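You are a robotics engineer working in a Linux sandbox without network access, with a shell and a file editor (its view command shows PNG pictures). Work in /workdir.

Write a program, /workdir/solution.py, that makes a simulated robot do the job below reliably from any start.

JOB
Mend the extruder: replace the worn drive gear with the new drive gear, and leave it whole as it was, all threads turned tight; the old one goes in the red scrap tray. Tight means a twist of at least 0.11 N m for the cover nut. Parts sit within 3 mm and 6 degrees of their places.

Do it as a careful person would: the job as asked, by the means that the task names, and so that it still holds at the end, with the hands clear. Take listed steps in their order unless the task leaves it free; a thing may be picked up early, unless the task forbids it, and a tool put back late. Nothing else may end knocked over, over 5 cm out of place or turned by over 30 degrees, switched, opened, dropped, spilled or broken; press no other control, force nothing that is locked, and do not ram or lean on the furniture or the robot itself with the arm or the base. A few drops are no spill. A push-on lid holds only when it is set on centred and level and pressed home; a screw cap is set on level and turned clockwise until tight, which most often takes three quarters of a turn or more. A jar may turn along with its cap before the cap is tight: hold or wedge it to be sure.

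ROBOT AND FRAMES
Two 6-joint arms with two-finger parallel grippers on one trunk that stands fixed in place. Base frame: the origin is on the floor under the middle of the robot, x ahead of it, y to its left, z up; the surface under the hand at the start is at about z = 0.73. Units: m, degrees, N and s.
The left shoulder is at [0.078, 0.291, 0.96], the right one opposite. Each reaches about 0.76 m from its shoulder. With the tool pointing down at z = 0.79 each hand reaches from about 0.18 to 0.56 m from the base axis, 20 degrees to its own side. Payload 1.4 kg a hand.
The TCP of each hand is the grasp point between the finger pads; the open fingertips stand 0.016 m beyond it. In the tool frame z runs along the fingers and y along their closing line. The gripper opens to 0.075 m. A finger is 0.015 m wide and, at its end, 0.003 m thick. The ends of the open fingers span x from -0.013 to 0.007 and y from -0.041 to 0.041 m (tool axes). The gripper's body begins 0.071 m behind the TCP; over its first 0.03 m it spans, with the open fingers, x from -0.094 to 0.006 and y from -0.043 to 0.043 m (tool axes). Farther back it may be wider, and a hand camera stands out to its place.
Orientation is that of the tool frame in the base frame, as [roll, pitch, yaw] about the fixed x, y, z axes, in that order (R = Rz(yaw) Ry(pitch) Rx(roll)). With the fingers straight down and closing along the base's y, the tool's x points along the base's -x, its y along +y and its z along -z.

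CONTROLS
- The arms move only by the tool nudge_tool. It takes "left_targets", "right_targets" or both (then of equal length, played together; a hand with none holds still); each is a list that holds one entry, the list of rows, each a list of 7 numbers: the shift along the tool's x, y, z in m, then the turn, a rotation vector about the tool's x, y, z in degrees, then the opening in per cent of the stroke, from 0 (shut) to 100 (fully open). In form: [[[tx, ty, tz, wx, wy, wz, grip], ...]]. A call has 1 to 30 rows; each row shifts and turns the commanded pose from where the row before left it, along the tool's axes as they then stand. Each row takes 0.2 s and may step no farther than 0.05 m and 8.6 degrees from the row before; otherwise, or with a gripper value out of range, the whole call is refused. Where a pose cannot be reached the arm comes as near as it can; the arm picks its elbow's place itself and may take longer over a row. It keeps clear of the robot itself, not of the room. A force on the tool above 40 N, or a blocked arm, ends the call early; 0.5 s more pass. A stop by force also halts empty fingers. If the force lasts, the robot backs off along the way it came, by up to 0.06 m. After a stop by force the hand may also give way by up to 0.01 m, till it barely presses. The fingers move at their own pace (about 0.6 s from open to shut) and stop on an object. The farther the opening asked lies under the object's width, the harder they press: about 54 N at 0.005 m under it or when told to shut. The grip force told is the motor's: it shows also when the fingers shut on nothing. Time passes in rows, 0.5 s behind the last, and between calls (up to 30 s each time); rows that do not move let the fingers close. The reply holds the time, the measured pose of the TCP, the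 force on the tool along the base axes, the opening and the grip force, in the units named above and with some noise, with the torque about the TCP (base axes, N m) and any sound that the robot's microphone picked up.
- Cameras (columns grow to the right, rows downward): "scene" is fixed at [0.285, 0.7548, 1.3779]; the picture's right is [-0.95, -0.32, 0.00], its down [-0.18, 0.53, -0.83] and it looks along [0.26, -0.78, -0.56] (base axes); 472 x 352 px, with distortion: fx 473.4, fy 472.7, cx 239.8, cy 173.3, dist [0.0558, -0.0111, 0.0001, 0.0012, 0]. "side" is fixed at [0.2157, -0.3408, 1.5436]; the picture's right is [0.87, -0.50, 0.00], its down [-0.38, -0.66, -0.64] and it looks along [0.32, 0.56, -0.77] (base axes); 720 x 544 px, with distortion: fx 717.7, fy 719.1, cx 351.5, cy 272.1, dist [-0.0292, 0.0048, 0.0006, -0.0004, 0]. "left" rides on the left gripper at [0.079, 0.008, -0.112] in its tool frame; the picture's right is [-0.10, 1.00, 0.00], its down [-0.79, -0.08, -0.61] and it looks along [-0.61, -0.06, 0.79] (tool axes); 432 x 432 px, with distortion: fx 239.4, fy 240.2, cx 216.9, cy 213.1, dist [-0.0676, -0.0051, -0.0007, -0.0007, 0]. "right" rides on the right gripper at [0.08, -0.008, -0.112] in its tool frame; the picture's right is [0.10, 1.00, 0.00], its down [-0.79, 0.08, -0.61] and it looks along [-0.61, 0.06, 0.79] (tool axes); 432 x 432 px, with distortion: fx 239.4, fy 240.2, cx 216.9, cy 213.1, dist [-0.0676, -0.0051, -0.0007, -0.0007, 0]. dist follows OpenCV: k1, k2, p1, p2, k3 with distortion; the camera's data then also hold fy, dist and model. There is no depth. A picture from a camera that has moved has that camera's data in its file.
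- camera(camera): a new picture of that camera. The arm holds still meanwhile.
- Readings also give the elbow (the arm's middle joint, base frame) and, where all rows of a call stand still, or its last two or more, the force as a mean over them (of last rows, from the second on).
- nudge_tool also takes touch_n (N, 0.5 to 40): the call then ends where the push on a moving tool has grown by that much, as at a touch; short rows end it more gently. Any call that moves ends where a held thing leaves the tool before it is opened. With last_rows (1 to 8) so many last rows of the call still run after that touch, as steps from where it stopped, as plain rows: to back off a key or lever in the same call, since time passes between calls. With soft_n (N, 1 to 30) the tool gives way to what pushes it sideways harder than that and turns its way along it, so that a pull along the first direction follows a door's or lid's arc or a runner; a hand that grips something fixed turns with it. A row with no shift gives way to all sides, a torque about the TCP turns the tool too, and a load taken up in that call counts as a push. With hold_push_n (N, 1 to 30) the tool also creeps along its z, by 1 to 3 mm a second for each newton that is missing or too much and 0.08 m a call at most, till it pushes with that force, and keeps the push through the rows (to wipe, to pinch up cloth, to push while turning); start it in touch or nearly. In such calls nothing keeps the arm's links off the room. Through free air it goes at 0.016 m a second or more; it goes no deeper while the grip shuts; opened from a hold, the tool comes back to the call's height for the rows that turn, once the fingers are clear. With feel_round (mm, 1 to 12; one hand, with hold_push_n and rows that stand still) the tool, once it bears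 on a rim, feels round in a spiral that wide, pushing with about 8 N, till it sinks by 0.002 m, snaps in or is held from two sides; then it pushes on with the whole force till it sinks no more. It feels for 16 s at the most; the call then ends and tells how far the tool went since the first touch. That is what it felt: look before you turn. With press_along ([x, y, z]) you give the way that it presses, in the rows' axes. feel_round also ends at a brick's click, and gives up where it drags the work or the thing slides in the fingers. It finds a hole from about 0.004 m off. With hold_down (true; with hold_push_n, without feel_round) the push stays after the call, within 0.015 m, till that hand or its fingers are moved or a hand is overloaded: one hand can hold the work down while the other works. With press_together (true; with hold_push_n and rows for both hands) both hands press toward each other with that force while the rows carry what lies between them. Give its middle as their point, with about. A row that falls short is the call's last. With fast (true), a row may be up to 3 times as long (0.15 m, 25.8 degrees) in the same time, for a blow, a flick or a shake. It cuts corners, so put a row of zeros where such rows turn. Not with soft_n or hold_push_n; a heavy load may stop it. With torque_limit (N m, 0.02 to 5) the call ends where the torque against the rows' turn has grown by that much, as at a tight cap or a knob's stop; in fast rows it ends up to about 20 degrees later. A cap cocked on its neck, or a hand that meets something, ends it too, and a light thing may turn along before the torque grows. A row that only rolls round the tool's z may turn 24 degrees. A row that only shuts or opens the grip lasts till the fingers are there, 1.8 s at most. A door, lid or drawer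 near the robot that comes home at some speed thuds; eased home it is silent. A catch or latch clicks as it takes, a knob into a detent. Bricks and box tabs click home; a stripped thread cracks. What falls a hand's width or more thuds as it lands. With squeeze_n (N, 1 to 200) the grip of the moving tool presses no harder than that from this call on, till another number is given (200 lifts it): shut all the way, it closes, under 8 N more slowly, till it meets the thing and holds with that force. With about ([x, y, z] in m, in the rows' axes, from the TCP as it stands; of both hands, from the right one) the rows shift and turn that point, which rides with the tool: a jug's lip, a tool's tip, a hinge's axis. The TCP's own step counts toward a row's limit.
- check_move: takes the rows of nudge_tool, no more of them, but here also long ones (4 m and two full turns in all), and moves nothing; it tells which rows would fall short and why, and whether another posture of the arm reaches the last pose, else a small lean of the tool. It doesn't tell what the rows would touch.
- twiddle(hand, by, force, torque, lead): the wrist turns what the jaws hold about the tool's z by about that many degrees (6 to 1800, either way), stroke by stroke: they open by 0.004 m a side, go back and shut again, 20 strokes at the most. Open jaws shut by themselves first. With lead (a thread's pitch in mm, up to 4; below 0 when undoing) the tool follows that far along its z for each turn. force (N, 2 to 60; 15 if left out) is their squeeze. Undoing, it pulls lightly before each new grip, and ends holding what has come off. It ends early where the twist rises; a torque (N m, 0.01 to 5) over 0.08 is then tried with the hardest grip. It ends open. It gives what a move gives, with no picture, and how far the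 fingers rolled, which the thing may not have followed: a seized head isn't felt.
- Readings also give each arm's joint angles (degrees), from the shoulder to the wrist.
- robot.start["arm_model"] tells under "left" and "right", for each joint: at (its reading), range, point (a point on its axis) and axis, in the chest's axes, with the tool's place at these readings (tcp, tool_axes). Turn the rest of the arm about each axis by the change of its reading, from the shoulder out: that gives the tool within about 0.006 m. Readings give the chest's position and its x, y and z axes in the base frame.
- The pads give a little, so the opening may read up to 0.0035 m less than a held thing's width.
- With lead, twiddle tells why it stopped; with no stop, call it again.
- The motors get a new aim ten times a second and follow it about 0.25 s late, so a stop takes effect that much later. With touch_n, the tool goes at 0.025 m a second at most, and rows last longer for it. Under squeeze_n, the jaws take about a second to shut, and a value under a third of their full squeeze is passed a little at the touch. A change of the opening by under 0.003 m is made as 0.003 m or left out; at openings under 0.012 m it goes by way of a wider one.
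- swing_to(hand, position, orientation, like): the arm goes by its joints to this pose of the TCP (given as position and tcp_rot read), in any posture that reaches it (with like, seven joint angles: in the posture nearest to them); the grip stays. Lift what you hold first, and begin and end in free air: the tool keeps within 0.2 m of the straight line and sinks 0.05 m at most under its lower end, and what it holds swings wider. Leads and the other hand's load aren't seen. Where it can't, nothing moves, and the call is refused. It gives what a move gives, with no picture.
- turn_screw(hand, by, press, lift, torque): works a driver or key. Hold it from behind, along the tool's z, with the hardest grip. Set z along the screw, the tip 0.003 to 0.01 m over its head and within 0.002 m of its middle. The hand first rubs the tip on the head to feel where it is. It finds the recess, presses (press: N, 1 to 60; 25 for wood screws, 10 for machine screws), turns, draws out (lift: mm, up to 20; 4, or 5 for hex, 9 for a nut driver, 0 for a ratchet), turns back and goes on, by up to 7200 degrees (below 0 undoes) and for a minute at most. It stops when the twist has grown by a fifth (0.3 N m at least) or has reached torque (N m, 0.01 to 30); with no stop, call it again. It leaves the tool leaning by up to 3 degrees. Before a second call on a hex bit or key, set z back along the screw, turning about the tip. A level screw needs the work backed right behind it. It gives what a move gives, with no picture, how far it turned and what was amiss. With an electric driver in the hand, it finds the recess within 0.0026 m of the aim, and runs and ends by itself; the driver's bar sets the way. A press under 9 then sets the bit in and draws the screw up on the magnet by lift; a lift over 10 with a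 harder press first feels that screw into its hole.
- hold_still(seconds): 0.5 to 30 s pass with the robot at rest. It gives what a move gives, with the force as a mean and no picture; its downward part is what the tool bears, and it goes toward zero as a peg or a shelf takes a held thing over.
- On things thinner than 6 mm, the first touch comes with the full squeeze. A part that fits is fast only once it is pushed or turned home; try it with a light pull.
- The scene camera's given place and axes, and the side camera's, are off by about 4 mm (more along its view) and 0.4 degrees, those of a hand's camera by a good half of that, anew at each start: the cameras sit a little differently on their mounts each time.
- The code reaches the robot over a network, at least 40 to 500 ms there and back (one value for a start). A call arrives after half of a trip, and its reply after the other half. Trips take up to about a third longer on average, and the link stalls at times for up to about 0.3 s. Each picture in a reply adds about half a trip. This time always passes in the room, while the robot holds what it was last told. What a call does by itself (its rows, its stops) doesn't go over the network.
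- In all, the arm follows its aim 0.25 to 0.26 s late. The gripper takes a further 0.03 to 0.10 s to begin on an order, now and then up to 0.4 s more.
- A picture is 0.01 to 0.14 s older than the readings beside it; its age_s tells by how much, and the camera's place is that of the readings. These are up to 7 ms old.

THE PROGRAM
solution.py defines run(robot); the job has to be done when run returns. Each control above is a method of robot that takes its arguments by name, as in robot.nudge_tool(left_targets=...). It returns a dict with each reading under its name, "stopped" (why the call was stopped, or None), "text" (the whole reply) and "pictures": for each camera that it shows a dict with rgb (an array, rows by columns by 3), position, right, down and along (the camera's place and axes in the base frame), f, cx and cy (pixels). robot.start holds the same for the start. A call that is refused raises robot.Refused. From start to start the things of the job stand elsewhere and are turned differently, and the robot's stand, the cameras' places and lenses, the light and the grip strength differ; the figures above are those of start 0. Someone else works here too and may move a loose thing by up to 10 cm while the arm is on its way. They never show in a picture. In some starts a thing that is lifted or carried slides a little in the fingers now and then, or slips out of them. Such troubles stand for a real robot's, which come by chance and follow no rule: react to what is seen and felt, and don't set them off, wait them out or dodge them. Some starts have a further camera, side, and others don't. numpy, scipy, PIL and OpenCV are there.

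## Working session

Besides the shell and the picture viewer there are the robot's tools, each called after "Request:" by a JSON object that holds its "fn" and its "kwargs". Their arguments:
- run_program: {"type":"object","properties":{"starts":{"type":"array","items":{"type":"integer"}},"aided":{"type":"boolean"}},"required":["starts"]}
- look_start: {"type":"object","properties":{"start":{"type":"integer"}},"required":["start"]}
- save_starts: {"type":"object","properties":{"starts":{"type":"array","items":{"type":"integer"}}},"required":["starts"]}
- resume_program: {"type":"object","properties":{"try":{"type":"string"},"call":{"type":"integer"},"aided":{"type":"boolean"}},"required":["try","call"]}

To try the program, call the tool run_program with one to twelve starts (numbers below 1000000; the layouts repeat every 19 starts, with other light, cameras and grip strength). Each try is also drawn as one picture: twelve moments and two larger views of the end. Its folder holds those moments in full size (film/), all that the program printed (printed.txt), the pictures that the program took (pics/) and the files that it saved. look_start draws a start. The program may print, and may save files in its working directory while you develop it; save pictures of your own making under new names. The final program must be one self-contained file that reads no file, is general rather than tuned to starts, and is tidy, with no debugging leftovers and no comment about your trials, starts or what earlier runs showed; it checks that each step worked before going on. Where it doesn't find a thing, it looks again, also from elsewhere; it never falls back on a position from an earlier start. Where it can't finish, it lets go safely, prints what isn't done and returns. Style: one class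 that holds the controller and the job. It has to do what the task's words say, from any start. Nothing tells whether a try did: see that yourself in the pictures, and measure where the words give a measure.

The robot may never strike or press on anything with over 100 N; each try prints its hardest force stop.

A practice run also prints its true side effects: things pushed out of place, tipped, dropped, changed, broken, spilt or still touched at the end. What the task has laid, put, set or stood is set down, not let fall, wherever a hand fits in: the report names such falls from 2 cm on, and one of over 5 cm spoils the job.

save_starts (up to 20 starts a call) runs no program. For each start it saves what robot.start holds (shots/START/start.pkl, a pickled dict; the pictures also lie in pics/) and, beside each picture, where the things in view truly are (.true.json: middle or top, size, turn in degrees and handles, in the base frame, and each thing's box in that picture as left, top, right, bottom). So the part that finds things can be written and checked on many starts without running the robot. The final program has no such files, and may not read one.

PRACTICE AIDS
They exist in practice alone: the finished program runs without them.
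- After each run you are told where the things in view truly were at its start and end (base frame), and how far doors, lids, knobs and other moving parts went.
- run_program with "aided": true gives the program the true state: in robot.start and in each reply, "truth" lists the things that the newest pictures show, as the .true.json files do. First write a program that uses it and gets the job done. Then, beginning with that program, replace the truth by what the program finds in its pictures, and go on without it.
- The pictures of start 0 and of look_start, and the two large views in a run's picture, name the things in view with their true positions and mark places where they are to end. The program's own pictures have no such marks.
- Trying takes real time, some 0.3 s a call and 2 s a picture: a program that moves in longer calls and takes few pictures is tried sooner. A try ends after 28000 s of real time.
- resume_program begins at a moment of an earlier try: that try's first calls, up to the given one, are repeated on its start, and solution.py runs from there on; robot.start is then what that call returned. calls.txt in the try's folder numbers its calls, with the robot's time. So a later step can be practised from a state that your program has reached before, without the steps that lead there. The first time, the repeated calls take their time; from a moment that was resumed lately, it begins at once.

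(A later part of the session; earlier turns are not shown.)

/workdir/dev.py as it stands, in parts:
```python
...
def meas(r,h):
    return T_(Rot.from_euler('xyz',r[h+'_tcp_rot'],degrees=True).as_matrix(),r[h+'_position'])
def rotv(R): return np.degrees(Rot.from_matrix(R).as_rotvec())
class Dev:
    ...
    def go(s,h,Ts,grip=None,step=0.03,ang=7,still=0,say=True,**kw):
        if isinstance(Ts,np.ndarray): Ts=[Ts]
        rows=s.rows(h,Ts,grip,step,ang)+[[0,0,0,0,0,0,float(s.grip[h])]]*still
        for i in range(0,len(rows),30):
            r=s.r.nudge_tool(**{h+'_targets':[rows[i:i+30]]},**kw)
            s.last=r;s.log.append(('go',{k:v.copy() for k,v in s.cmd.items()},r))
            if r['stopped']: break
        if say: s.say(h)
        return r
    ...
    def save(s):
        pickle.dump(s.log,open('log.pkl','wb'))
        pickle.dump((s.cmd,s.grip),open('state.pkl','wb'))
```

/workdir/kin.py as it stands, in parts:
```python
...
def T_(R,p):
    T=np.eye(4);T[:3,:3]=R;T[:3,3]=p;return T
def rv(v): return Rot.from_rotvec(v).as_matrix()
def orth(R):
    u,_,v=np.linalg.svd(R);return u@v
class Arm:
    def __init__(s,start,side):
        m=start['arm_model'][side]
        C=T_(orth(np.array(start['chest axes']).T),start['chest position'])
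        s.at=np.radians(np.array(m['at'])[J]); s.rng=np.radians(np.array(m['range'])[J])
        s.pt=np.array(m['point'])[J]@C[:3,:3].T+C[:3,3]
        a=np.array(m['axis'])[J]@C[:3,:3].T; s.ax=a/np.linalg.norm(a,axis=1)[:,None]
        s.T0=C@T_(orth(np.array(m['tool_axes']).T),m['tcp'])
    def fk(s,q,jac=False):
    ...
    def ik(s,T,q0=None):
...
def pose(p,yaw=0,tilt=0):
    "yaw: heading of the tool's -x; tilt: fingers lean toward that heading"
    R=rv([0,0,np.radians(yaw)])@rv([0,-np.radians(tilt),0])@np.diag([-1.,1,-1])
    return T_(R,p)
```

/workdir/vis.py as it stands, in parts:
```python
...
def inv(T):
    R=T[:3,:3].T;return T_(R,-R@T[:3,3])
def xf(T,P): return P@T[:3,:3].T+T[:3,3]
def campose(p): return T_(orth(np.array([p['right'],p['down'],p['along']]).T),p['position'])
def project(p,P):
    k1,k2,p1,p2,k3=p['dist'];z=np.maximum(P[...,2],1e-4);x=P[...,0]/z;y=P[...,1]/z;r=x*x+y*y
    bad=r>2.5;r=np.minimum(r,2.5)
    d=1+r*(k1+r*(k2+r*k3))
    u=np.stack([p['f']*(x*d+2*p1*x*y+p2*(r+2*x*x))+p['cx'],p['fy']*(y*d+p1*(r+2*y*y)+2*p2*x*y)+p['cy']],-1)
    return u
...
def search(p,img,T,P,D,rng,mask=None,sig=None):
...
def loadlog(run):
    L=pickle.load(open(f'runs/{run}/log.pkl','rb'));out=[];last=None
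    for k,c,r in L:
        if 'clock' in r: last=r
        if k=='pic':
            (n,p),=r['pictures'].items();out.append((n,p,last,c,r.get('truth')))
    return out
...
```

View /tmp/a.png

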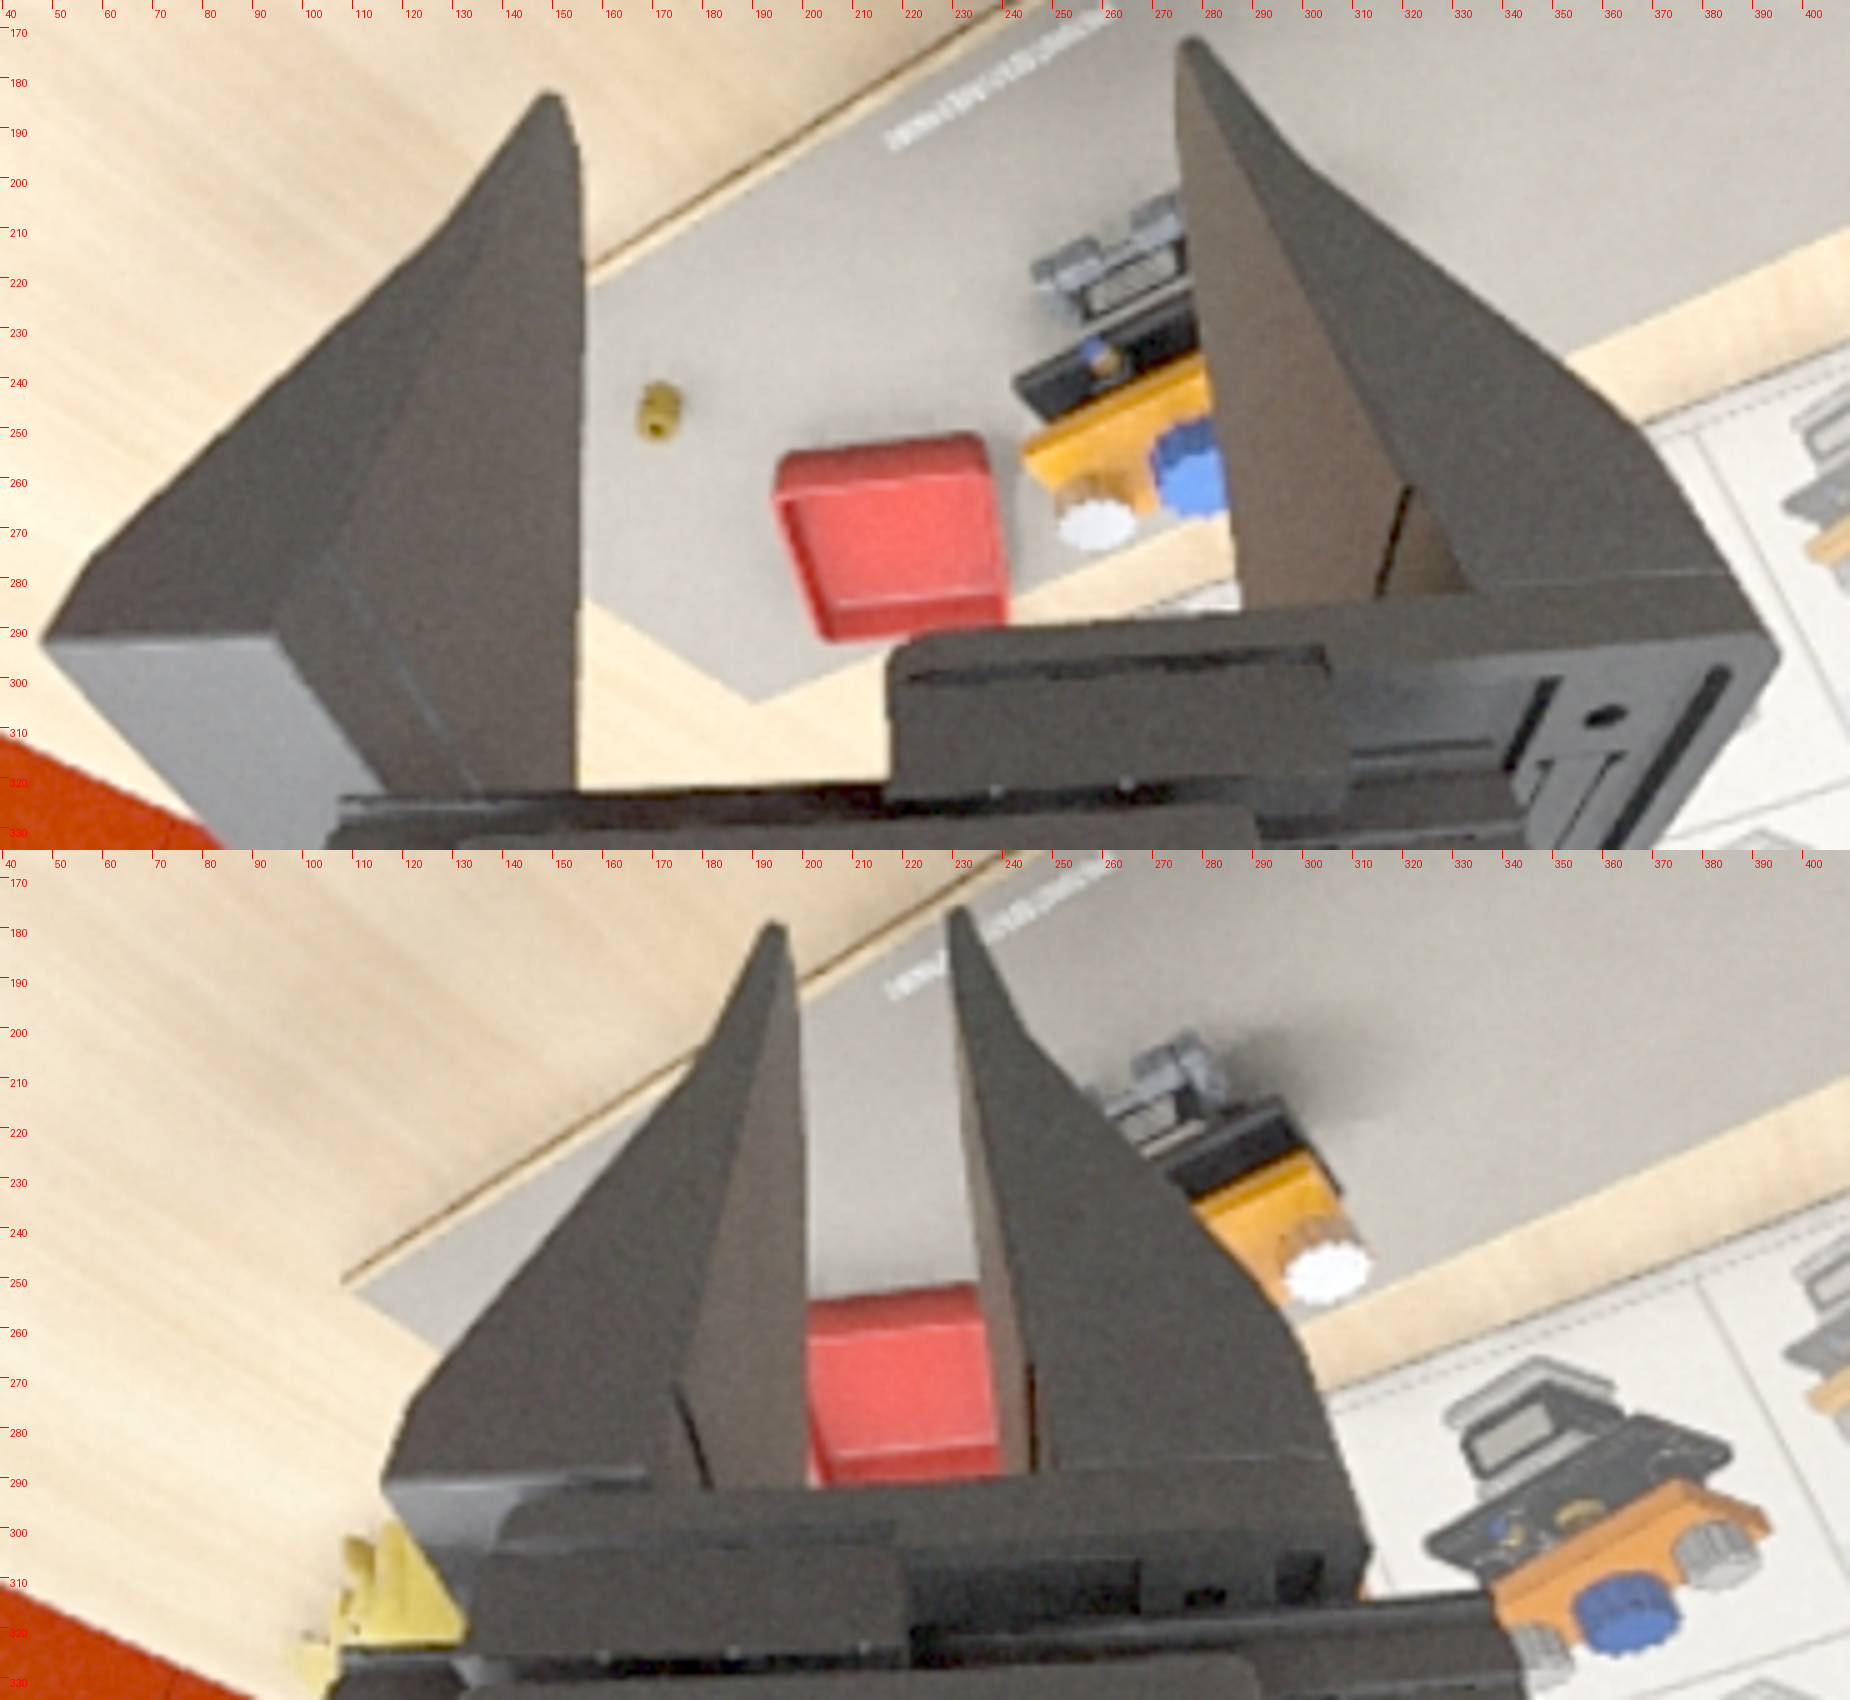

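```bash
cd /workdir; cat > t4.py <<'E'
from vis import *
from dev import meas,rotv
from scipy.optimize import least_squares
np.set_printoptions(precision=2,suppress=True,linewidth=220,floatmode='fixed')
L=loadlog('003_start0')
M=[inv(meas(r,n))@campose(p) for n,p,r,c,tr in L]
mount=T_(orth(np.mean([m[:3,:3] for m in M],0)),np.mean([m[:3,3] for m in M],0))
p=L[0][1]
obs={'-tip':((149.5,183),(194.3,178.7)),'-kink':((129,208.5),(181,205)),'-sh':((58,275.5),(122,274.5)),'-base':((48,292.5),(116,291)),'-i1':((155.5,197),(199.3,194)),'-i2':((156.5,230),(200.7,226.5)),'-i3':((155.3,290),(201,286.5)),
'+tip':((277.5,171.8),(231.5,175.6)),'+kink':((301,197.5),(245.5,202)),'+sh':((368,250.5),(295,257)),'+i1':((274.6,185),(229.3,189)),'+i3':((287.5,283),(239,287))}
for k,(a,b) in obs.items():
    s=1 if k[0]=='+' else -1
    f=lambda x:np.r_[project(p,xf(inv(mount),x+[0,s*.0375,0]))-a,project(p,xf(inv(mount),x+[0,s*.0095,0]))-b]
    r=least_squares(f,[0,0,0.]);print(k,r.x*1e3,r.fun)
for s in range(0,19,3):
    d=pickle.load(open(f'shots/{s}/start.pkl','rb'))
    m=inv(meas(d,'left'))@campose(d['pictures']['left']);print(m[:3,3]*1e3,rotv(m[:3,:3]),d['left_width'],{k:v for k,v in d['pictures']['left'].items() if k in('f','fy','cx','cy','dist')})
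E
python3 t4.py
```

```text
-tip [ 8.71 -3.67 15.78] [-0.01 -0.12  0.01  0.12]
-kink [  9.24  -8.52 -11.05] [ 0.03  0.39 -0.03 -0.38]
-sh [  7.62 -27.58 -52.69] [ 0.03  0.90 -0.04 -0.86]
-base [  8.35 -26.97 -61.11] [ 0.00  0.26 -0.01 -0.25]
-i1 [-0.90 -1.90 13.80] [ 0.03  0.36 -0.03 -0.35]
-i2 [-16.12  -2.38   0.07] [-0.01 -0.12  0.01  0.12]
-i3 [-40.50  -4.22 -26.53] [-0.03 -0.58  0.03  0.57]
+tip [ 7.53 -0.04 17.85] [-0.00 -0.03  0.00  0.03]
+kink [  8.62   5.67 -12.42] [ 0.00  0.05 -0.00 -0.05]
+sh [  8.89  20.87 -50.81] [ 0.02  0.28 -0.02 -0.28]
+i1 [ 0.06 -2.03 14.90] [ 0.01  0.14 -0.01 -0.14]
+i3 [-39.23  -0.73 -28.68] [ 0.03  0.36 -0.02 -0.37]
[  79.20    7.61 -111.94] [-28.40 -31.31  91.90] 0.075 {'f': 239.4, 'cx': 216.9, 'cy': 213.1, 'fy': 240.2, 'dist': array([-0.07, -0.01, -0.00, -0.00,  0.00])}
[  79.90    7.59 -111.81] [-28.44 -31.36  91.80] 0.0751 {'f': 239.4, 'cx': 216.9, 'cy': 213.1, 'fy': 240.2, 'dist': array([-0.07, -0.01, -0.00, -0.00,  0.00])}
[  79.40    8.12 -112.12] [-28.58 -31.31  91.72] 0.0749 {'f': 239.4, 'cx': 216.9, 'cy': 213.1, 'fy': 240.2, 'dist': array([-0.07, -0.01, -0.00, -0.00,  0.00])}
[  79.92    8.14 -111.93] [-28.47 -31.34  91.73] 0.0749 {'f': 239.4, 'cx': 216.9, 'cy': 213.1, 'fy': 240.2, 'dist': array([-0.07, -0.01, -0.00, -0.00,  0.00])}
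[  79.94    7.86 -112.16] [-28.45 -31.35  91.74] 0.075 {'f': 239.4, 'cx': 216.9, 'cy': 213.1, 'fy': 240.2, 'dist': array([-0.07, -0.01, -0.00, -0.00,  0.00])}
[  79.10    7.72 -111.77] [-28.44 -31.25  91.76] 0.075 {'f': 239.4, 'cx': 216.9, 'cy': 213.1, 'fy': 240.2, 'dist': array([-0.07, -0.01, -0.00, -0.00,  0.00])}
[  79.83    7.45 -112.19] [-28.39 -31.37  91.79] 0.075 {'f': 239.4, 'cx': 216.9, 'cy': 213.1, 'fy': 240.2, 'dist': array([-0.07, -0.01, -0.00, -0.00,  0.00])}
```

```bash
cd /workdir; cat > t5.py <<'E'
from vis import *
from dev import meas,rotv
from scipy.optimize import least_squares
np.set_printoptions(precision=2,suppress=True,linewidth=220,floatmode='fixed')
L=loadlog('003_start0')
def mnt(h):
    M=[]
    for s in range(19):
        d=pickle.load(open(f'shots/{s}/start.pkl','rb'));M.append(inv(meas(d,h))@campose(d['pictures'][h]))
    return T_(orth(np.mean([m[:3,:3] for m in M],0)),np.mean([m[:3,3] for m in M],0))
MN={h:mnt(h) for h in('left','right')}
for h in MN: print(h,MN[h][:3,3]*1e3,rotv(MN[h][:3,:3]))
data=[]
for s in range(19):
    d=pickle.load(open(f'shots/{s}/start.pkl','rb'))
    for k,h in enumerate(('left','right')): data.append((2*s+k,h,d['pictures'][h],.075))
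for k in range(1,4): data.append((0,'left',L[k][1],L[k][2]['left_width']))
th=np.array([3,7.1,-12,24,0,-16,-39,0,16.,0,0])
def model(th,w):
    P=[];D=[]
    V=[[(7,th[0],15),(7,th[1],th[2]),(7,th[3],-50)],[(th[4],th[7],14),(th[5],th[9],0),(th[6],th[10],-26)],[(7,1,th[8]),(7,2.2,th[8])]]
    for s in(-1,1):
        for line,ns in zip(V,((14,18),(10,14),(3,))):
            v=np.array(line,float)*[1,s,1]*1e-3+[0,s*w/2,0]
            for a,b,n in zip(v,v[1:],ns):
                t=np.linspace(.08,.92,n)[:,None];P.append(a+(b-a)*t);D.append(np.tile((b-a)/np.linalg.norm(b-a),(n,1)))
    return np.vstack(P),np.vstack(D)
X=np.zeros((38,6))
def Tm(i,h,x): return inv(MN[h]@T_(rv(x[3:]),[0,0,0]))@T_(np.eye(3),-x[:3])
# coarse
for i,h,p,w in data[:38]:
    g=cv2.GaussianBlur(p['rgb'].astype(np.float32).mean(2),(0,0),1);P,D=model(th,w);best=None
    T=Tm(i,h,X[i]);Q=xf(T,P);u=project(p,Q);t=project(p,Q+D@T[:3,:3].T*1e-4)-u;t/=np.linalg.norm(t,axis=1)[:,None];n=t[:,::-1]*[1,-1]
    for dx in np.arange(-6,6.1,1):
      for dy in np.arange(-6,6.1,1):
       for dz in (-4,-2,0,2,4):
        x=np.r_[MN[h][:3,:3]@[dx,dy,dz]*1e-3,0,0,0];u=project(p,xf(Tm(i,h,x),P))
        a=map_coordinates(g,(u+1.5*n)[:,::-1].T,order=1);b=map_coordinates(g,(u-1.5*n)[:,::-1].T,order=1)
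        sc=np.minimum(np.abs(a-b),80).sum()
        if best is None or sc>best[0]: best=(sc,x)
    X[i]=best[1]
for rng in(3,2,2):
    obs=[]
    for i,h,p,w in data:
        P,D=model(th,w);obs.append(search(p,p['rgb'].astype(np.float32),Tm(i,h,X[i]),P,D,rng))
    def f(v):
        t=v[:11];Xs=v[11:].reshape(-1,6)*1e-3;r=[]
        for (i,h,p,w),(m,n,wt,ok) in zip(data,obs):
            r.append(((project(p,xf(Tm(i,h,Xs[i]),model(t,w)[0]))-m)*n).sum(1)*ok*wt/.3)
        return np.r_[np.concatenate(r),(Xs/[.002,.002,.002,.003,.003,.003]).ravel()*.5,(t-th)/3]
    r=least_squares(f,np.r_[th,X.ravel()*1e3],loss='soft_l1',max_nfev=6)
    th=r.x[:11];X=r.x[11:].reshape(-1,6)*1e-3;print(th,np.median(np.abs(r.fun))*.3)
print(X[:8]*1e3);print(X.mean(0)*1e3,X.std(0)*1e3)
print(r.fun[:118*41].reshape(41,-1).mean(0)*.3)
E
time python3 t5.py
```

```text
left [  79.64    7.79 -111.89] [-28.44 -31.35  91.79]
right [  79.48   -7.70 -112.05] [-30.58 -27.72  81.10]
[  2.70   7.33 -11.40  23.43  -0.57 -16.66 -39.31  -0.77  15.23  -0.05   0.98] 0.1688920815478484
[  2.47   7.41 -12.70  22.98  -4.59 -16.43 -42.64   0.14  14.00  -0.05   2.29] 0.08518071561785098
[  2.44   7.42 -12.84  22.94  -4.45 -16.72 -40.61   0.09  13.91   0.05   1.76] 0.07268905170596743
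[[-1.57  1.51 -0.88 -4.84  2.46 -2.07]
 [ 0.58  0.90  1.49 -0.04  3.36  2.88]
 [ 0.94  1.30  1.97 -1.71  4.16  7.84]
 [-2.31  0.05  1.98 -1.99  3.41 -3.16]
 [ 0.34  1.03 -1.51 -0.34  3.12  5.13]
 [ 0.53 -3.20  2.75  1.19  1.04 -0.61]
 [ 3.90 -2.24 -3.99 -1.41  1.17  2.99]
 [-2.98  0.41  0.68  0.52  0.93 -5.23]]
[ 0.19  0.04 -0.38 -0.14  2.53  0.89] [2.10 1.57 2.36 2.48 2.28 3.32]
[-0.06 -0.02 -0.04 -0.03 -0.03 -0.02 -0.04 -0.05 -0.03 -0.03 -0.06 -0.06 -0.00  0.05  0.01 -0.03 -0.02 -0.03  0.01 -0.03  0.03  0.01  0.05 -0.03  0.00 -0.01  0.00 -0.02  0.07  0.01  0.02 -0.00 -0.01 -0.01  0.01  0.02
 -0.02 -0.02 -0.02  0.02 -0.00 -0.02  0.00  0.07  0.01  0.02  0.05  0.05  0.06  0.05  0.04  0.05  0.07  0.03  0.04  0.04 -0.05  0.03 -0.01 -0.01 -0.06 -0.04 -0.03 -0.03 -0.05 -0.05 -0.06 -0.04 -0.08 -0.04 -0.03  0.00
 -0.04 -0.06  0.01 -0.04 -0.03 -0.07 -0.09 -0.06 -0.05 -0.05  0.00 -0.02  0.00 -0.02 -0.03 -0.00 -0.01 -0.02  0.02 -0.03 -0.02 -0.01 -0.00  0.07  0.08  0.02 -0.00 -0.00  0.04  0.06  0.02  0.01  0.13  0.15  0.09  0.06
  0.09  0.08  0.02  0.05  0.03  0.07  0.09  0.04 -0.05 -0.02]
real	0m28.232s
user	0m30.646s
sys	0m0.208s
```

```bash
cd /workdir; cat > solution.py <<'E'
import sys,os,time; sys.path.insert(0,'/workdir')
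from dev import *
def run(robot):
    t0=time.time()
    d=Dev(robot)
    A=Arm(robot.start,'left')
    rng=np.random.default_rng(1)
    p0=np.array([0.525,0.13,0.865])
    T0=pose(p0,-45,20);q0=A.ik(T0)[0]
    d.go('left',[pose([0.4,0.1,0.9],0,20),T0],grip=100,say=False)
    band=np.radians([.3,.7,-.7,.6,.35,.5])
    pats={'fast1.5':[1.5*(1-k/12)*(-1)**k for k in range(12)],
          'fast2.5':[2.5*(1-k/16)*(-1)**k for k in range(16)],
          'slow1.5':[1.5*(1-k/10)*(-1)**k for k in range(10) for _ in (0,1)],
          'tri2':[x for k in range(10) for x in (2*(1-k/10)*(-1)**k,0)],
          'fast1.8-0.6':[(1.8-1.2*k/20)*(-1)**k for k in range(20)]}
    for name,pat in pats.items():
        E=[];Q=[]
        for k in range(6):
            v=rng.normal(size=6);v/=np.abs(v).max()
            Ts=[A.fk(q0+np.sign(v)*band*2.5)]*2+[A.fk(q0+band*a) for a in pat]+[T0]
            r=d.go('left',Ts,still=2,say=False)
            E.append((meas(r,'left')-T0)[:3,3]*1e3);Q.append(np.degrees(A.ik(meas(r,'left'),q0)[0]-q0))
        print(name,'mean',np.mean(E,0).round(2),'sd',np.std(E,0).round(2),'q',np.mean(Q,0).round(2),np.std(Q,0).round(2),r['clock'],time.time()-t0)
    d.save()
E
```

```text
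(no output)
```

Request:
{"fn": "run_program", "kwargs": {"starts": [0,7]}}

```text
start 0: the program ran to its end; ended at 166 s after 31 calls; force stops 0; side effects: none; picture: runs/005_start0/film.png
truly, at the start (base frame, m): new drive gear middle [0.47, -0.035, 0.747], turned -105.0 degrees; extruder cover middle [0.525, 0.13, 0.804], turned -90.0 degrees; cover nut middle [0.525, 0.165, 0.815], turned -90.0 degrees; cover nut middle [0.525, 0.095, 0.815], turned -90.0 degrees; feed wheel middle [0.525, 0.13, 0.819], turned -90.0 degrees; red scrap tray top [0.577, -0.01, 0.743], turned 153.0 degrees; extruder body middle [0.525, 0.13, 0.78], turned -90.0 degrees; printer repair board middle [0.535, 0.13, 0.741], turned -90.0 degrees; scrap tray middle [0.577, -0.01, 0.75], turned 153.0 degrees
truly, at the end (base frame, m): new drive gear middle [0.47, -0.035, 0.747], turned -105.0 degrees; extruder cover middle [0.525, 0.13, 0.804], turned -90.0 degrees; cover nut middle [0.525, 0.165, 0.815], turned -90.0 degrees; cover nut middle [0.525, 0.095, 0.815], turned -90.0 degrees; feed wheel middle [0.525, 0.13, 0.819], turned -90.0 degrees; red scrap tray top [0.577, -0.01, 0.743], turned 153.0 degrees; extruder body middle [0.525, 0.13, 0.78], turned -90.0 degrees; printer repair board middle [0.535, 0.13, 0.741], turned -90.0 degrees; scrap tray middle [0.577, -0.01, 0.75], turned 153.0 degrees; extruder leaflet middle [0.806, 0.156, 0.863], turned -94.0 degrees
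fast1.5 mean [-0.07 -0.17  0.77] sd [0.12 0.29 0.49] q [ 0.01  0.02 -0.22  0.24 -0.01  0.05] [0.04 0.1  0.15 0.13 0.06 0.08] 29.2 26.413946390151978
fast2.5 mean [-0.48 -0.45  1.22] sd [0.2  0.33 0.4 ] q [ 0.07  0.11 -0.51  0.61  0.01  0.03] [0.04 0.08 0.16 0.21 0.04 0.09] 60.4 55.05694890022278
slow1.5 mean [ 0.12 -0.55  2.53] sd [0.42 0.29 0.7 ] q [ 0.08  0.07 -0.71  0.73  0.07 -0.03] [0.02 0.09 0.17 0.14 0.07 0.08] 95.4 87.1752450466156
tri2 mean [-0.63 -0.03  1.08] sd [0.31 0.32 0.96] q [ 0.03 -0.02 -0.23  0.42  0.01 -0.05] [0.04 0.11 0.14 0.13 0.1  0.07] 130.6 118.42800879478455
fast1.8-0.6 mean [-0.75 -0.63  0.43] sd [0.26 0.52 0.58] q [ 0.12 -0.03 -0.07  0.21  0.09  0.04] [0.04 0.13 0.28 0.22 0.08 0.11] 165.7 146.12801218032837

start 7: the program ran to its end; ended at 76 s after 31 calls; force stops 0; side effects: none; picture: runs/005_start7/film.png
truly, at the start (base frame, m): new drive gear middle [0.455, 0.189, 0.747], turned -66.0 degrees; extruder cover middle [0.525, 0.13, 0.804], turned -90.0 degrees; cover nut middle [0.525, 0.165, 0.815], turned -90.0 degrees; cover nut middle [0.525, 0.095, 0.815], turned -90.0 degrees; feed wheel middle [0.525, 0.13, 0.819], turned -90.0 degrees; red scrap tray top [0.572, 0.005, 0.743], turned -117.0 degrees; extruder body middle [0.525, 0.13, 0.78], turned -90.0 degrees; printer repair board middle [0.535, 0.13, 0.741], turned -90.0 degrees; scrap tray middle [0.572, 0.005, 0.75], turned -117.0 degrees
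truly, at the end (base frame, m): new drive gear middle [0.455, 0.189, 0.747], turned -66.0 degrees; extruder cover middle [0.525, 0.13, 0.804], turned -90.0 degrees; cover nut middle [0.525, 0.165, 0.815], turned -90.0 degrees; cover nut middle [0.525, 0.095, 0.815], turned -90.0 degrees; feed wheel middle [0.525, 0.13, 0.819], turned -90.0 degrees; red scrap tray top [0.572, 0.005, 0.743], turned -117.0 degrees; extruder body middle [0.525, 0.13, 0.78], turned -90.0 degrees; printer repair board middle [0.535, 0.13, 0.741], turned -90.0 degrees; scrap tray middle [0.572, 0.005, 0.75], turned -117.0 degrees; extruder leaflet middle [0.779, 0.236, 0.863], turned -93.0 degrees
fast1.5 mean [-123.65  -20.98   37.35] sd [4.23 2.47 2.7 ] q [ 11.42 -23.96  29.12  -2.66  19.67  54.93] [0.15 0.54 0.67 1.49 0.36 0.95] 11.8 11.4215407371521
fast2.5 mean [-121.22  -20.75   43.63] sd [2.68 0.47 1.89] q [ 11.28 -22.55  25.51   1.05  19.96  55.53] [0.12 0.85 0.79 0.16 0.03 0.19] 17.7 18.10404920578003
slow1.5 mean [-121.83  -20.65   34.38] sd [0.74 0.64 2.23] q [ 11.16 -21.66  26.33  -0.04  19.6   55.45] [0.09 0.25 0.5  0.56 0.21 0.13] 41.8 40.362877368927
tri2 mean [-124.18  -19.68   32.55] sd [1.49 0.6  1.76] q [ 11.34 -22.29  27.7   -1.    19.85  55.28] [0.01 0.16 0.62 0.37 0.1  0.06] 56.3 54.56236958503723
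fast1.8-0.6 mean [-126.95  -19.77   25.5 ] sd [0.84 0.59 3.58] q [ 11.27 -21.78  28.54  -1.63  19.21  55.47] [0.08 0.57 0.16 0.11 0.33 0.22] 76.0 72.32734203338623
```

```bash
cd /workdir; ls -l --time-style=full-iso runs/005*/printed.txt runs/005*/solution.py; python3 -c "
import pickle
L=pickle.load(open('runs/005_start7/log.pkl','rb'))
for k,c,r in L[:6]: print(r['clock'],r['stopped'],r['left_position'],r['left_joint angles'],r['right_position']); 
print(L[1][2]['text']);print([r['stopped'] for k,c,r in L])
"
```

```text
-rw-r--r-- 1 agent agent  745 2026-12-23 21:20:21.878910086 +0000 runs/005_start0/printed.txt
-rw-r--r-- 1 agent agent 1240 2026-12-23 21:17:54.805806069 +0000 runs/005_start0/solution.py
-rw-r--r-- 1 agent agent  798 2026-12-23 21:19:08.078906973 +0000 runs/005_start7/printed.txt
-rw-r--r-- 1 agent agent 1240 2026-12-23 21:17:54.687826215 +0000 runs/005_start7/solution.py
0.0 None [0.3266, 0.222, 0.9789] [13.9, 10.2, 0.0, 93.6, 75.9, 89.6, 14.0] [0.2738, -0.0224, 0.9779]
1.8 None [0.3948, 0.1058, 0.9032] [30.9, 20.4, 0.0, 97.4, 46.0, 99.3, 29.3] [0.2738, -0.0224, 0.9779]
3.0 None [0.4066, 0.1049, 0.9015] [30.8, 21.9, 0.0, 96.0, 45.0, 100.8, 29.4] [0.2744, -0.0231, 0.978]
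7.0 None [0.4073, 0.1065, 0.8973] [30.6, 22.4, 0.0, 96.2, 44.7, 100.8, 29.7] [0.2744, -0.0231, 0.978]
8.2 None [0.3956, 0.1098, 0.9019] [30.9, 20.8, 0.0, 97.3, 46.5, 100.7, 30.1] [0.2744, -0.0231, 0.978]
9.8 None [0.4004, 0.1103, 0.9061] [30.8, 21.2, 0.0, 95.7, 47.6, 101.5, 30.7] [0.2744, -0.0231, 0.978]
clock: 1.8
left_position: [0.3948, 0.1058, 0.9032]
left_tcp_rot: [-179.9, 18.5, 179.7]
left_ft_force: [-1.0, 0.5, 0.0]
left_moment: [-0.01, 0.03, -0.01]
left_width: 0.0751
left_gripper_force: 0.2
left_joint angles: [30.9, 20.4, 0.0, 97.4, 46.0, 99.3, 29.3]
left_elbow: [0.1559, 0.242, 1.2071]
left hand out of reach, approached as far as the arm can: row 6 (row 6: the arm would meet the other arm; short by 0.007 m and 1.0 degrees)
right_position: [0.2738, -0.0224, 0.9779]
right_tcp_rot: [179.9, 0.5, -179.9]
right_ft_force: [-0.7, -0.4, 0.4]
right_moment: [0.03, -0.01, 0.02]
right_width: 0.0751
right_gripper_force: 0.0
right_joint angles: [47.2, 23.5, 0.0, 76.5, 79.6, 90.3, 47.2]
right_elbow: [0.1451, -0.2079, 1.2019]
left joints allow a turn about the tool's z of: [0.0, -90.0]
chest position: [-0.0, 0.0002, 0.9601]
chest axes: [[1.0, 0.0, 0.0], [0.0, 1.0, 0.0], [0.0, 0.0, 1.0]]
[None, None, None, None, None, None, None, None, None, None, None, None, None, None, None, None, None, None, None, None, None, None, None, None, None, None, None, None, None, None, None, None]
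```

```bash
cd /workdir; cat > core.py <<'E'
import numpy as np, cv2
from scipy.spatial import ConvexHull
from scipy.spatial.transform import Rotation
MM=1e-3
UP=np.array([0,0,1.])
def frame(R=np.eye(3),p=(0,0,0)):
    T=np.eye(4);T[:3,:3]=R;T[:3,3]=p;return T
def shift(x,y,z): return frame(p=np.array([x,y,z])*MM)
def turn(v): return Rotation.from_rotvec(v).as_matrix()
def unturn(R): return Rotation.from_matrix(R).as_rotvec()
def spin(deg,axis=2): return frame(turn(np.eye(3)[axis]*np.radians(deg)))
def inv(T): return frame(T[:3,:3].T,-T[:3,:3].T@T[:3,3])
def carry(T,P): return np.asarray(P)@T[:3,:3].T+T[:3,3]
def square(R):
    u,_,v=np.linalg.svd(R);return u@v
def bump(T,x): return T@frame(turn(x[3:]),x[:3])
def box(c,s): return ('box',np.array(c)*MM,np.array(s)*MM/2)
def cyl(x,y,z0,z1,r): return ('cyl',np.array([x,y,(z0+z1)/2])*MM,np.array([r,r,(z1-z0)/2])*MM)
def hand_pose(yaw,lean,ahead=3.5,above=0):
    "tool in the frame of a grasp point"
    return spin(yaw)@shift(-ahead,0,above)@spin(-lean,1)@frame(np.diag([-1.,1,-1]))
OUTER=[(7,2.44,15),(7,7.42,-12.84),(7,22.94,-50)]
INNER=[(-4.45,.09,14),(-16.72,.05,0),(-40.6,1.76,-26)]
TIP=[(7,1,13.9),(7,2.2,13.9)]
class Core:
    def __init__(s,robot):
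        s.robot=robot;s.last=st=robot.start
        chest=frame(square(np.array(st['chest axes']).T),st['chest position']);s.arm={};J=[0,1,3,4,5,6]
        for h,m in st['arm_model'].items():
            ax=np.array(m['axis'])[J]@chest[:3,:3].T
            s.arm[h]=dict(at=np.radians(m['at'])[J],rng=np.radians(m['range'])[J],pt=carry(chest,np.array(m['point'])[J]),ax=ax/np.linalg.norm(ax,axis=1)[:,None],tool=chest@frame(square(np.array(m['tool_axes']).T),m['tcp']))
        s.aim={h:s.read(h) for h in s.arm};s.open={h:100. for h in s.arm}
        s.lens={};s.mount={};s.off={h:np.zeros(6) for h in s.arm};s.bias={h:np.zeros(6) for h in s.arm}
        for h in s.arm:
            p=st['pictures'][h];s.lens[h]=inv(s.read(h))@s.cam_pose(p);s.mount[h]=s.calibrate(h,p)
    def read(s,h='left'):
        return frame(Rotation.from_euler('xyz',s.last[h+'_tcp_rot'],degrees=True).as_matrix(),s.last[h+'_position'])
    def fk(s,h,q,jac=False):
        a=s.arm[h];T=np.eye(4);P=[];A=[];Rs=Rotation.from_rotvec(a['ax']*(q-a['at'])[:,None]).as_matrix()
        for pt,ax,R in zip(a['pt'],a['ax'],Rs):
            P.append(carry(T,pt));A.append(T[:3,:3]@ax);T=T@frame(R,pt-R@pt)
        T=T@a['tool']
        return (T,np.vstack([np.cross(A,T[:3,3]-P).T,np.transpose(A)])) if jac else T
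    def ik(s,h,T,check=False):
        a=s.arm[h];q=np.radians(s.last[h+'_joint angles'])[[0,1,3,4,5,6]]
        for _ in range(60):
            F,J=s.fk(h,q,True);e=np.r_[T[:3,3]-F[:3,3],unturn(T[:3,:3]@F[:3,:3].T)]
            if np.abs(e).max()<1e-6: break
            d=np.linalg.solve(J.T@J+1e-5*np.eye(6),J.T@e);q=q+d*min(1,.3/np.abs(d).max())
            if check: q=np.clip(q,*a['rng'].T)
        return (q,np.abs(e).max()<1e-4) if check else q
    def true(s,h='left',T=None): return s.fk(h,s.ik(h,s.read(h) if T is None else T)+s.off[h])
    def order(s,h,T): return s.fk(h,s.ik(h,T)-s.off[h]-s.bias[h])
    def play(s,h,aims,width=None,step=0.03,ang=7.5,still=0,**kw):
        if width is not None: s.open[h]=float(np.clip(width/.75,0,100))
        A=s.aim[h];rows=[];poses=[]
        for T in aims:
            w=unturn(A[:3,:3].T@T[:3,:3]);v=T[:3,3]-A[:3,3];n=max(1,int(np.ceil(max(np.linalg.norm(v)/step,np.degrees(np.linalg.norm(w))/ang)-1e-6)))
            poses+=[frame(A[:3,:3]@turn(w*k/n),A[:3,3]+v*k/n) for k in range(1,n+1)];A=T
        poses+=[A]*still
        for i in range(0,len(poses),30):
            rows=[]
            for T in poses[i:i+30]:
                D=inv(s.aim[h])@T;s.aim[h]=T;rows.append([*map(float,np.r_[D[:3,3],np.degrees(unturn(D[:3,:3]))]),s.open[h]])
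            s.last=s.robot.nudge_tool(**{h+'_targets':[rows]},**kw)
            if s.last['stopped'] or 'out of reach' in s.last['text']:
                s.aim[h]=s.read(h);print('STOP',s.last['stopped'],[l for l in s.last['text'].split('\n') if 'reach' in l]);return False
        return True
    def shaken(s,h,T,n=10,size=1.4):
        q=s.ik(h,T);band=np.radians([.3,.7,-.7,.6,.35,.5])
        return [s.fk(h,q+band*size*(1-k/n)*(-1)**k) for k in range(n)]+[T]
    def move(s,*Ts,h='left',settle=False,**kw):
        aims=[s.order(h,T) for T in Ts]
        if settle: aims+=s.shaken(h,aims[-1])
        return s.play(h,aims,**kw)
    # ---- seeing
    @staticmethod
    def cam_pose(p): return frame(square(np.array([p['right'],p['down'],p['along']]).T),p['position'])
    @staticmethod
    def project(p,P):
        k1,k2,p1,p2,k3=p.get('dist',np.zeros(5));z=np.maximum(P[...,2],1e-4);x=P[...,0]/z;y=P[...,1]/z;r=np.minimum(x*x+y*y,2.5);d=1+r*(k1+r*(k2+r*k3))
        return np.stack([p['f']*(x*d+2*p1*x*y+p2*(r+2*x*x))+p['cx'],p.get('fy',p['f'])*(y*d+p1*(r+2*y*y)+2*p2*x*y)+p['cy']],-1)
    @staticmethod
    def rays(p,u):
        K=np.array([[p['f'],0,p['cx']],[0,p.get('fy',p['f']),p['cy']],[0,0,1]])
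        q=cv2.undistortPointsIter(np.asarray(u,float).reshape(-1,1,2),K,np.array(p.get('dist',np.zeros(5)),float),None,None,(3,20,1e-8)).reshape(-1,2)
        return np.c_[q,np.ones(len(q))]
    @staticmethod
    def outline(shape,eye,step):
        kind,c,h=shape[:3];P=[];D=[]
        if kind=='line':
            n=max(3,int(np.linalg.norm(h-c)/step));return c+(h-c)*np.linspace(.08,.92,n)[:,None],np.tile((h-c)/np.linalg.norm(h-c),(n,1))
        e=eye-c
        if kind=='box':
            for a in range(3):
                b,d=(a+1)%3,(a+2)%3
                for sb in(-1,1):
                    for sd in(-1,1):
                        if e[b]*sb>h[b] or e[d]*sd>h[d]:
                            n=max(2,int(2*h[a]/step));p=np.zeros((n,3));p[:,a]=np.linspace(-1,1,n)*max(h[a]-.0018,h[a]*.3);p[:,b]=sb*h[b];p[:,d]=sd*h[d]
                            P.append(p);D.append(np.tile(np.eye(3)[a],(n,1)))
        else:
            r=h[0];n=max(12,int(2*np.pi*r/step));t=np.arange(n)*2*np.pi/n;u=np.c_[np.cos(t),np.sin(t),0*t]
            for k in(-1,1):
                m=(u@e>r)|(e[2]*k>h[2]);P.append(u[m]*r+[0,0,k*h[2]]);D.append(np.cross(UP,u[m]))
                a=np.arctan2(e[1],e[0])+k*np.arccos(min(1,r/np.hypot(*e[:2])));n=max(2,int(3*h[2]/step))
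                P.append(np.array([r*np.cos(a),r*np.sin(a),0])+UP*np.linspace(-1,1,n)[:,None]*max(h[2]-.001,h[2]*.3));D.append(np.tile(UP,(n,1)))
        return np.vstack(P)+c,np.vstack(D)
    @staticmethod
    def hides(shape,eye,P,grow):
        kind,c,h=shape[:3]
        if kind=='line': return np.zeros(len(P),bool)
        d=P-eye;d=np.where(np.abs(d)<1e-12,1e-12,d)
        if kind=='hull':
            num=grow-(c@eye+h);den=d@c.T;t=num/np.where(np.abs(den)<1e-12,1e-12,den)
            t0=np.where(den<0,t,-9).max(1);t1=np.where(den>=0,t,9).min(1)
        else:
            o=eye-c;h=h+grow;a=(-h-o)/d;b=(h-o)/d;lo=np.minimum(a,b);hi=np.maximum(a,b);t0=lo.max(1);t1=hi.min(1)
            if kind=='cyl':
                A=(d[:,:2]**2).sum(1);B=d[:,:2]@o[:2];q=B*B-A*(o[:2]@o[:2]-h[0]**2);r=np.sqrt(np.maximum(q,0))
                t0=np.maximum((-B-r)/A,lo[:,2]);t1=np.where(q>0,np.minimum((-B+r)/A,hi[:,2]),-1)
        return (t0<t1)&(t1>0)&(t0<.999-2.5*grow/np.linalg.norm(d,axis=1))
    @staticmethod
    def fingers(width):
        out=[]
        for k in(-1,1):
            for V in([(7,0,15),(7,2.6,15),(-3,0,16),(-3,2.6,16),(7,0,-13),(7,7.5,-13),(-29,0,-13),(-29,7.5,-13)],[(7,0,-13),(7,7.5,-13),(-29,0,-13),(-29,7.5,-13),(7,0,-62),(7,27,-56),(-75,0,-62),(-75,24,-62)]):
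                q=ConvexHull(np.array(V)*[1,k,1]*MM+[0,k*width/2,0]).equations;out.append(('hull',q[:,:3],q[:,3]))
        return out+[box((-44,0,-110),(102,130,102))]
    def samples(s,T,shapes,others,step):
        eye=inv(T)[:3,3];E=[s.outline(x,eye,step) for x in shapes]
        P=np.vstack([e[0] for e in E]);D=np.vstack([e[1] for e in E]);K=np.repeat(np.arange(len(E)),[len(e[0]) for e in E]);ok=np.ones(len(P),bool)
        for k,x in enumerate(shapes): ok&=~(s.hides(x,eye,P,.0005)&(K!=k))
        for To,xs in others:
            Q=carry(inv(To)@T,P)
            for x in xs: ok&=~s.hides(x,inv(To)[:3,3],Q,.001)
        return P[ok],D[ok],K[ok]
    def normals(s,p,T,P,D):
        Q=carry(T,P);u=s.project(p,Q);t=s.project(p,Q+D@T[:3,:3].T*1e-4)-u;t/=np.linalg.norm(t,axis=1)[:,None]+1e-12
        ok=(Q[:,2]>.02)&(u>3).all(1)&(u<np.array(p['rgb'].shape[1::-1])-4).all(1)&((Q[:,:2]**2).sum(1)<2.4*Q[:,2]**2)
        return u,t,t[:,::-1]*[1,-1],ok
    def seek(s,p,img,T,P,D,reach):
        u,t,n,ok=s.normals(p,T,P,D);x=np.arange(-reach-1.5,reach+1.51,.5);prof=0
        for a in(-1,0,1):
            g=(u[:,None]+n[:,None]*x[:,None]+t[:,None]*a).astype(np.float32)
            prof=prof+cv2.remap(img,g[...,0],g[...,1],cv2.INTER_CUBIC,borderMode=cv2.BORDER_REPLICATE)/3
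        G=np.linalg.norm(prof[:,4:]-prof[:,:-4],axis=2);x=x[2:-2];mid=G[:,1:-1]
        sc=np.where((mid>=G[:,:-2])&(mid>G[:,2:]),np.minimum(mid,60)*np.exp(-(x[1:-1]/reach)**2),0);i=sc.argmax(1)+1;r=np.arange(len(P))
        a,b,c=G[r,i-1],G[r,i],G[r,i+1];off=x[i]+.25*(a-c)/np.minimum(a-2*b+c,-1e-6)
        return u+n*off[:,None],n,np.minimum(b,60)/60*((sc.max(1)>0)&(b>10)),ok
    def coarse(s,p,T,shapes,others,R):
        img=cv2.GaussianBlur(p['rgb'].astype(np.float32),(0,0),.8);gx=cv2.Sobel(img,cv2.CV_32F,1,0)/4;gy=cv2.Sobel(img,cv2.CV_32F,0,1)/4
        G=[np.linalg.norm(gx*np.cos(a)+gy*np.sin(a),axis=2) for a in np.arange(8)*np.pi/8]
        maps=[np.pad(cv2.GaussianBlur(np.clip(G[k]-G[k-4],0,40),(0,0),1.),R,constant_values=8) for k in range(8)]
        P,D,_=s.samples(T,shapes,others,.002);u,_,n,ok=s.normals(p,T,P,D);sc=np.zeros((2*R+1,2*R+1))
        if not ok.any(): return T
        for (x,y),k in zip(np.round(u[ok]).astype(int),np.round(np.arctan2(n[ok,1],n[ok,0])*8/np.pi).astype(int)%8): sc+=maps[k][y:y+2*R+1,x:x+2*R+1]
        dy,dx=np.array(np.unravel_index(sc.argmax(),sc.shape))-R;c=carry(T,P[ok]).mean(0);d=s.rays(p,s.project(p,c)+[dx,dy])[0]
        return frame(p=d*np.linalg.norm(c)/np.linalg.norm(d)-c)@T
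    def fit(s,p,T,shapes,others=(),R=0,reaches=(4,3,2,2,2),prior=(.02,.02,.02,.1,.1,.1),step=.002):
        if R: T=s.coarse(p,T,shapes,others,R)
        img=p['rgb'].astype(np.float32);T0=T;x=np.zeros(6);L=1/np.array(prior)**2
        for reach in reaches:
            P,D,K=s.samples(T,shapes,others,step)
            if len(P)<6: return T,0.
            m,n,w,ok=s.seek(p,img,T,P,D,reach);w=w*ok;c=max(.5,reach*.3)
            f=lambda x:((s.project(p,carry(bump(T0,x),P))-m)*n).sum(1)
            for _ in range(4):
                r=f(x);J=np.array([f(x+d)-r for d in np.eye(6)*1e-6]).T*1e6;W=w/(1+(r/c)**2)**2/c**2
                x=x-np.linalg.solve(J.T@(J*W[:,None])+np.diag(L),J.T@(W*r)+L*x)
            T=bump(T0,x)
        return T,((np.abs(f(x))<.8)&(w>0)).sum()/max(ok.sum(),20)
    def calibrate(s,h,p):
        w=s.last[h+'_width'];lines=[]
        for k in(-1,1):
            for V in(OUTER,INNER,TIP):
                V=np.array(V)*[1,k,1]*MM+[0,k*w/2,0];lines+=[('line',a,b) for a,b in zip(V,V[1:])]
        best=max((s.fit(p,shift(0,0,z)@inv(s.lens[h]),lines,R=12,reaches=(5,3,2,2),prior=(.01,.01,.01,.002,.002,.002)) for z in(-4,0,4)),key=lambda f:f[1])
        return inv(best[0])
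    def snap(s,h='left'):
        p=s.robot.camera(camera=h)['pictures'][h];p['tool']=s.cam_pose(p)@inv(s.lens[h]);p['hand']=h
        p['own']=[(inv(s.mount[h]),s.fingers(s.last[h+'_width']))];p['eye']=s.true(h,p['tool'])@s.mount[h]
        return p
    def look(s,shapes,h='left',R=14,others=(),p=None):
        p=p or s.snap(h);T,q=s.fit(p,inv(p['eye'])@s.E,shapes,p['own']+list(others),R=R);eye=s.E@inv(T);tool=eye@inv(s.mount[h])
        s.dbg=('look',q,(eye-p['eye'])[:3,3]*1e3)
        if q>.4: s.off[h]=s.ik(h,tool)-s.ik(h,p['tool']);p['eye']=eye
        p['fit']=T;p['q']=q
        return p
E
cat > devj.py <<'E'
import pickle,os,sys,time,glob
import numpy as np
from core import *
np.set_printoptions(precision=2,suppress=True,linewidth=200)
class Tap:
    "counts and logs the calls"
    def __init__(s,robot): s.r=robot;s.n=0;s.log=[];s.start=robot.start;s.Refused=robot.Refused
    def __getattr__(s,k):
        f=getattr(s.r,k)
        def g(**kw):
            r=f(**kw);s.n+=1;s.log.append((s.n,k,kw,r));return r
        return g
def make(cls,robot,resume=None):
    t=Tap(robot)
    if resume is None: return cls(t)
    j=cls.__new__(cls);st=pickle.load(open(resume,'rb'));j.__dict__.update(st);j.robot=t;t.n=st['_n'];j.last=robot.start if 'clock' in robot.start else st['last'];return j
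def mark(j,name):
    st={k:v for k,v in j.__dict__.items() if k!='robot'};st['_n']=j.robot.n;pickle.dump(st,open(f'ck_{name}.pkl','wb'));print('MARK',name,'call',j.robot.n)
def say(j,tag='',h='left',ref=None):
    r=j.last;T=inv(j.E if ref is None else ref)@j.true(h)
    print(j.robot.n,'t%.0f'%r['clock'],tag,'p',np.round(T[:3,3]*1e3,1),'lag',np.round((j.read(h)-j.aim[h])[:3,3]*1e3,1),np.round(np.degrees(unturn(j.read(h)[:3,:3]@j.aim[h][:3,:3].T)),1),'F',r[h+'_ft_force'],'M',r[h+'_moment'],'w',r[h+'_width'],r[h+'_gripper_force'],r['stopped'] or '',[l for l in r['text'].split('\n') if not l.startswith(('left_','right_','chest','clock','left joints','right joints','truth'))] or '')
def truth(r,*names):
    for t in r.get('truth',[]):
        if any(n in t['name'] for n in names) and 'centre' in t: print('     T',t['name'],t['centre'],t['yaw'],t['tilt'])
def dump(j): pickle.dump(j.robot.log,open('log.pkl','wb'))
COVER=[box((0,0,4),(44,90,8))]
PLATE=[box((0,0,-21),(45.5,89.5,8))]
NUTS=[cyl(0,35,10,22,11.3),cyl(0,-35,10,22,11.3)]
WHEEL=[cyl(0,0,12,25,14.7)]
E
cat > solution.py <<'E'
import sys; sys.path.insert(0,'/workdir')
from devj import *
def run(robot):
    j=make(Core,robot)
    print((j.mount['left']-j.lens['left'])[:3,3]*1e3)
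    j.E=shift(525,130,800)
    j.move(shift(300,-300,950)@hand_pose(0,0),h='right')
    j.move(shift(440,200,920)@hand_pose(-20,20),j.E@shift(0,0,55)@hand_pose(-55,20),width=44)
    p=j.look(COVER+NUTS+WHEEL,R=25);print(j.dbg,np.degrees(j.off['left']))
    G=j.E@shift(0,0,29.5)@hand_pose(-55,20)
    j.move(shift(0,0,18)@G,settle=True);say(j,'above')
    p=j.look(COVER+NUTS+WHEEL);print(j.dbg,np.degrees(j.off['left']))
    j.move(G,settle=True);say(j,'at');print(G[:3,3]*1e3-j.E[:3,3]*1e3)
    p=j.look(COVER+NUTS+WHEEL);print(j.dbg,np.degrees(j.off['left']));say(j,'at')
    mark(j,'atwheel')
    j.move(G,width=0,squeeze_n=25);say(j,'shut')
    j.snap()
    for z in (4,8,12,16,20,28):
        j.move(shift(0,0,z)@G,step=.002);say(j,f'lift {z}');j.snap();truth(j.robot.log[-1][3],'wheel','body')
    mark(j,'lifted')
    dump(j)
E
```

```text
(no output)
```

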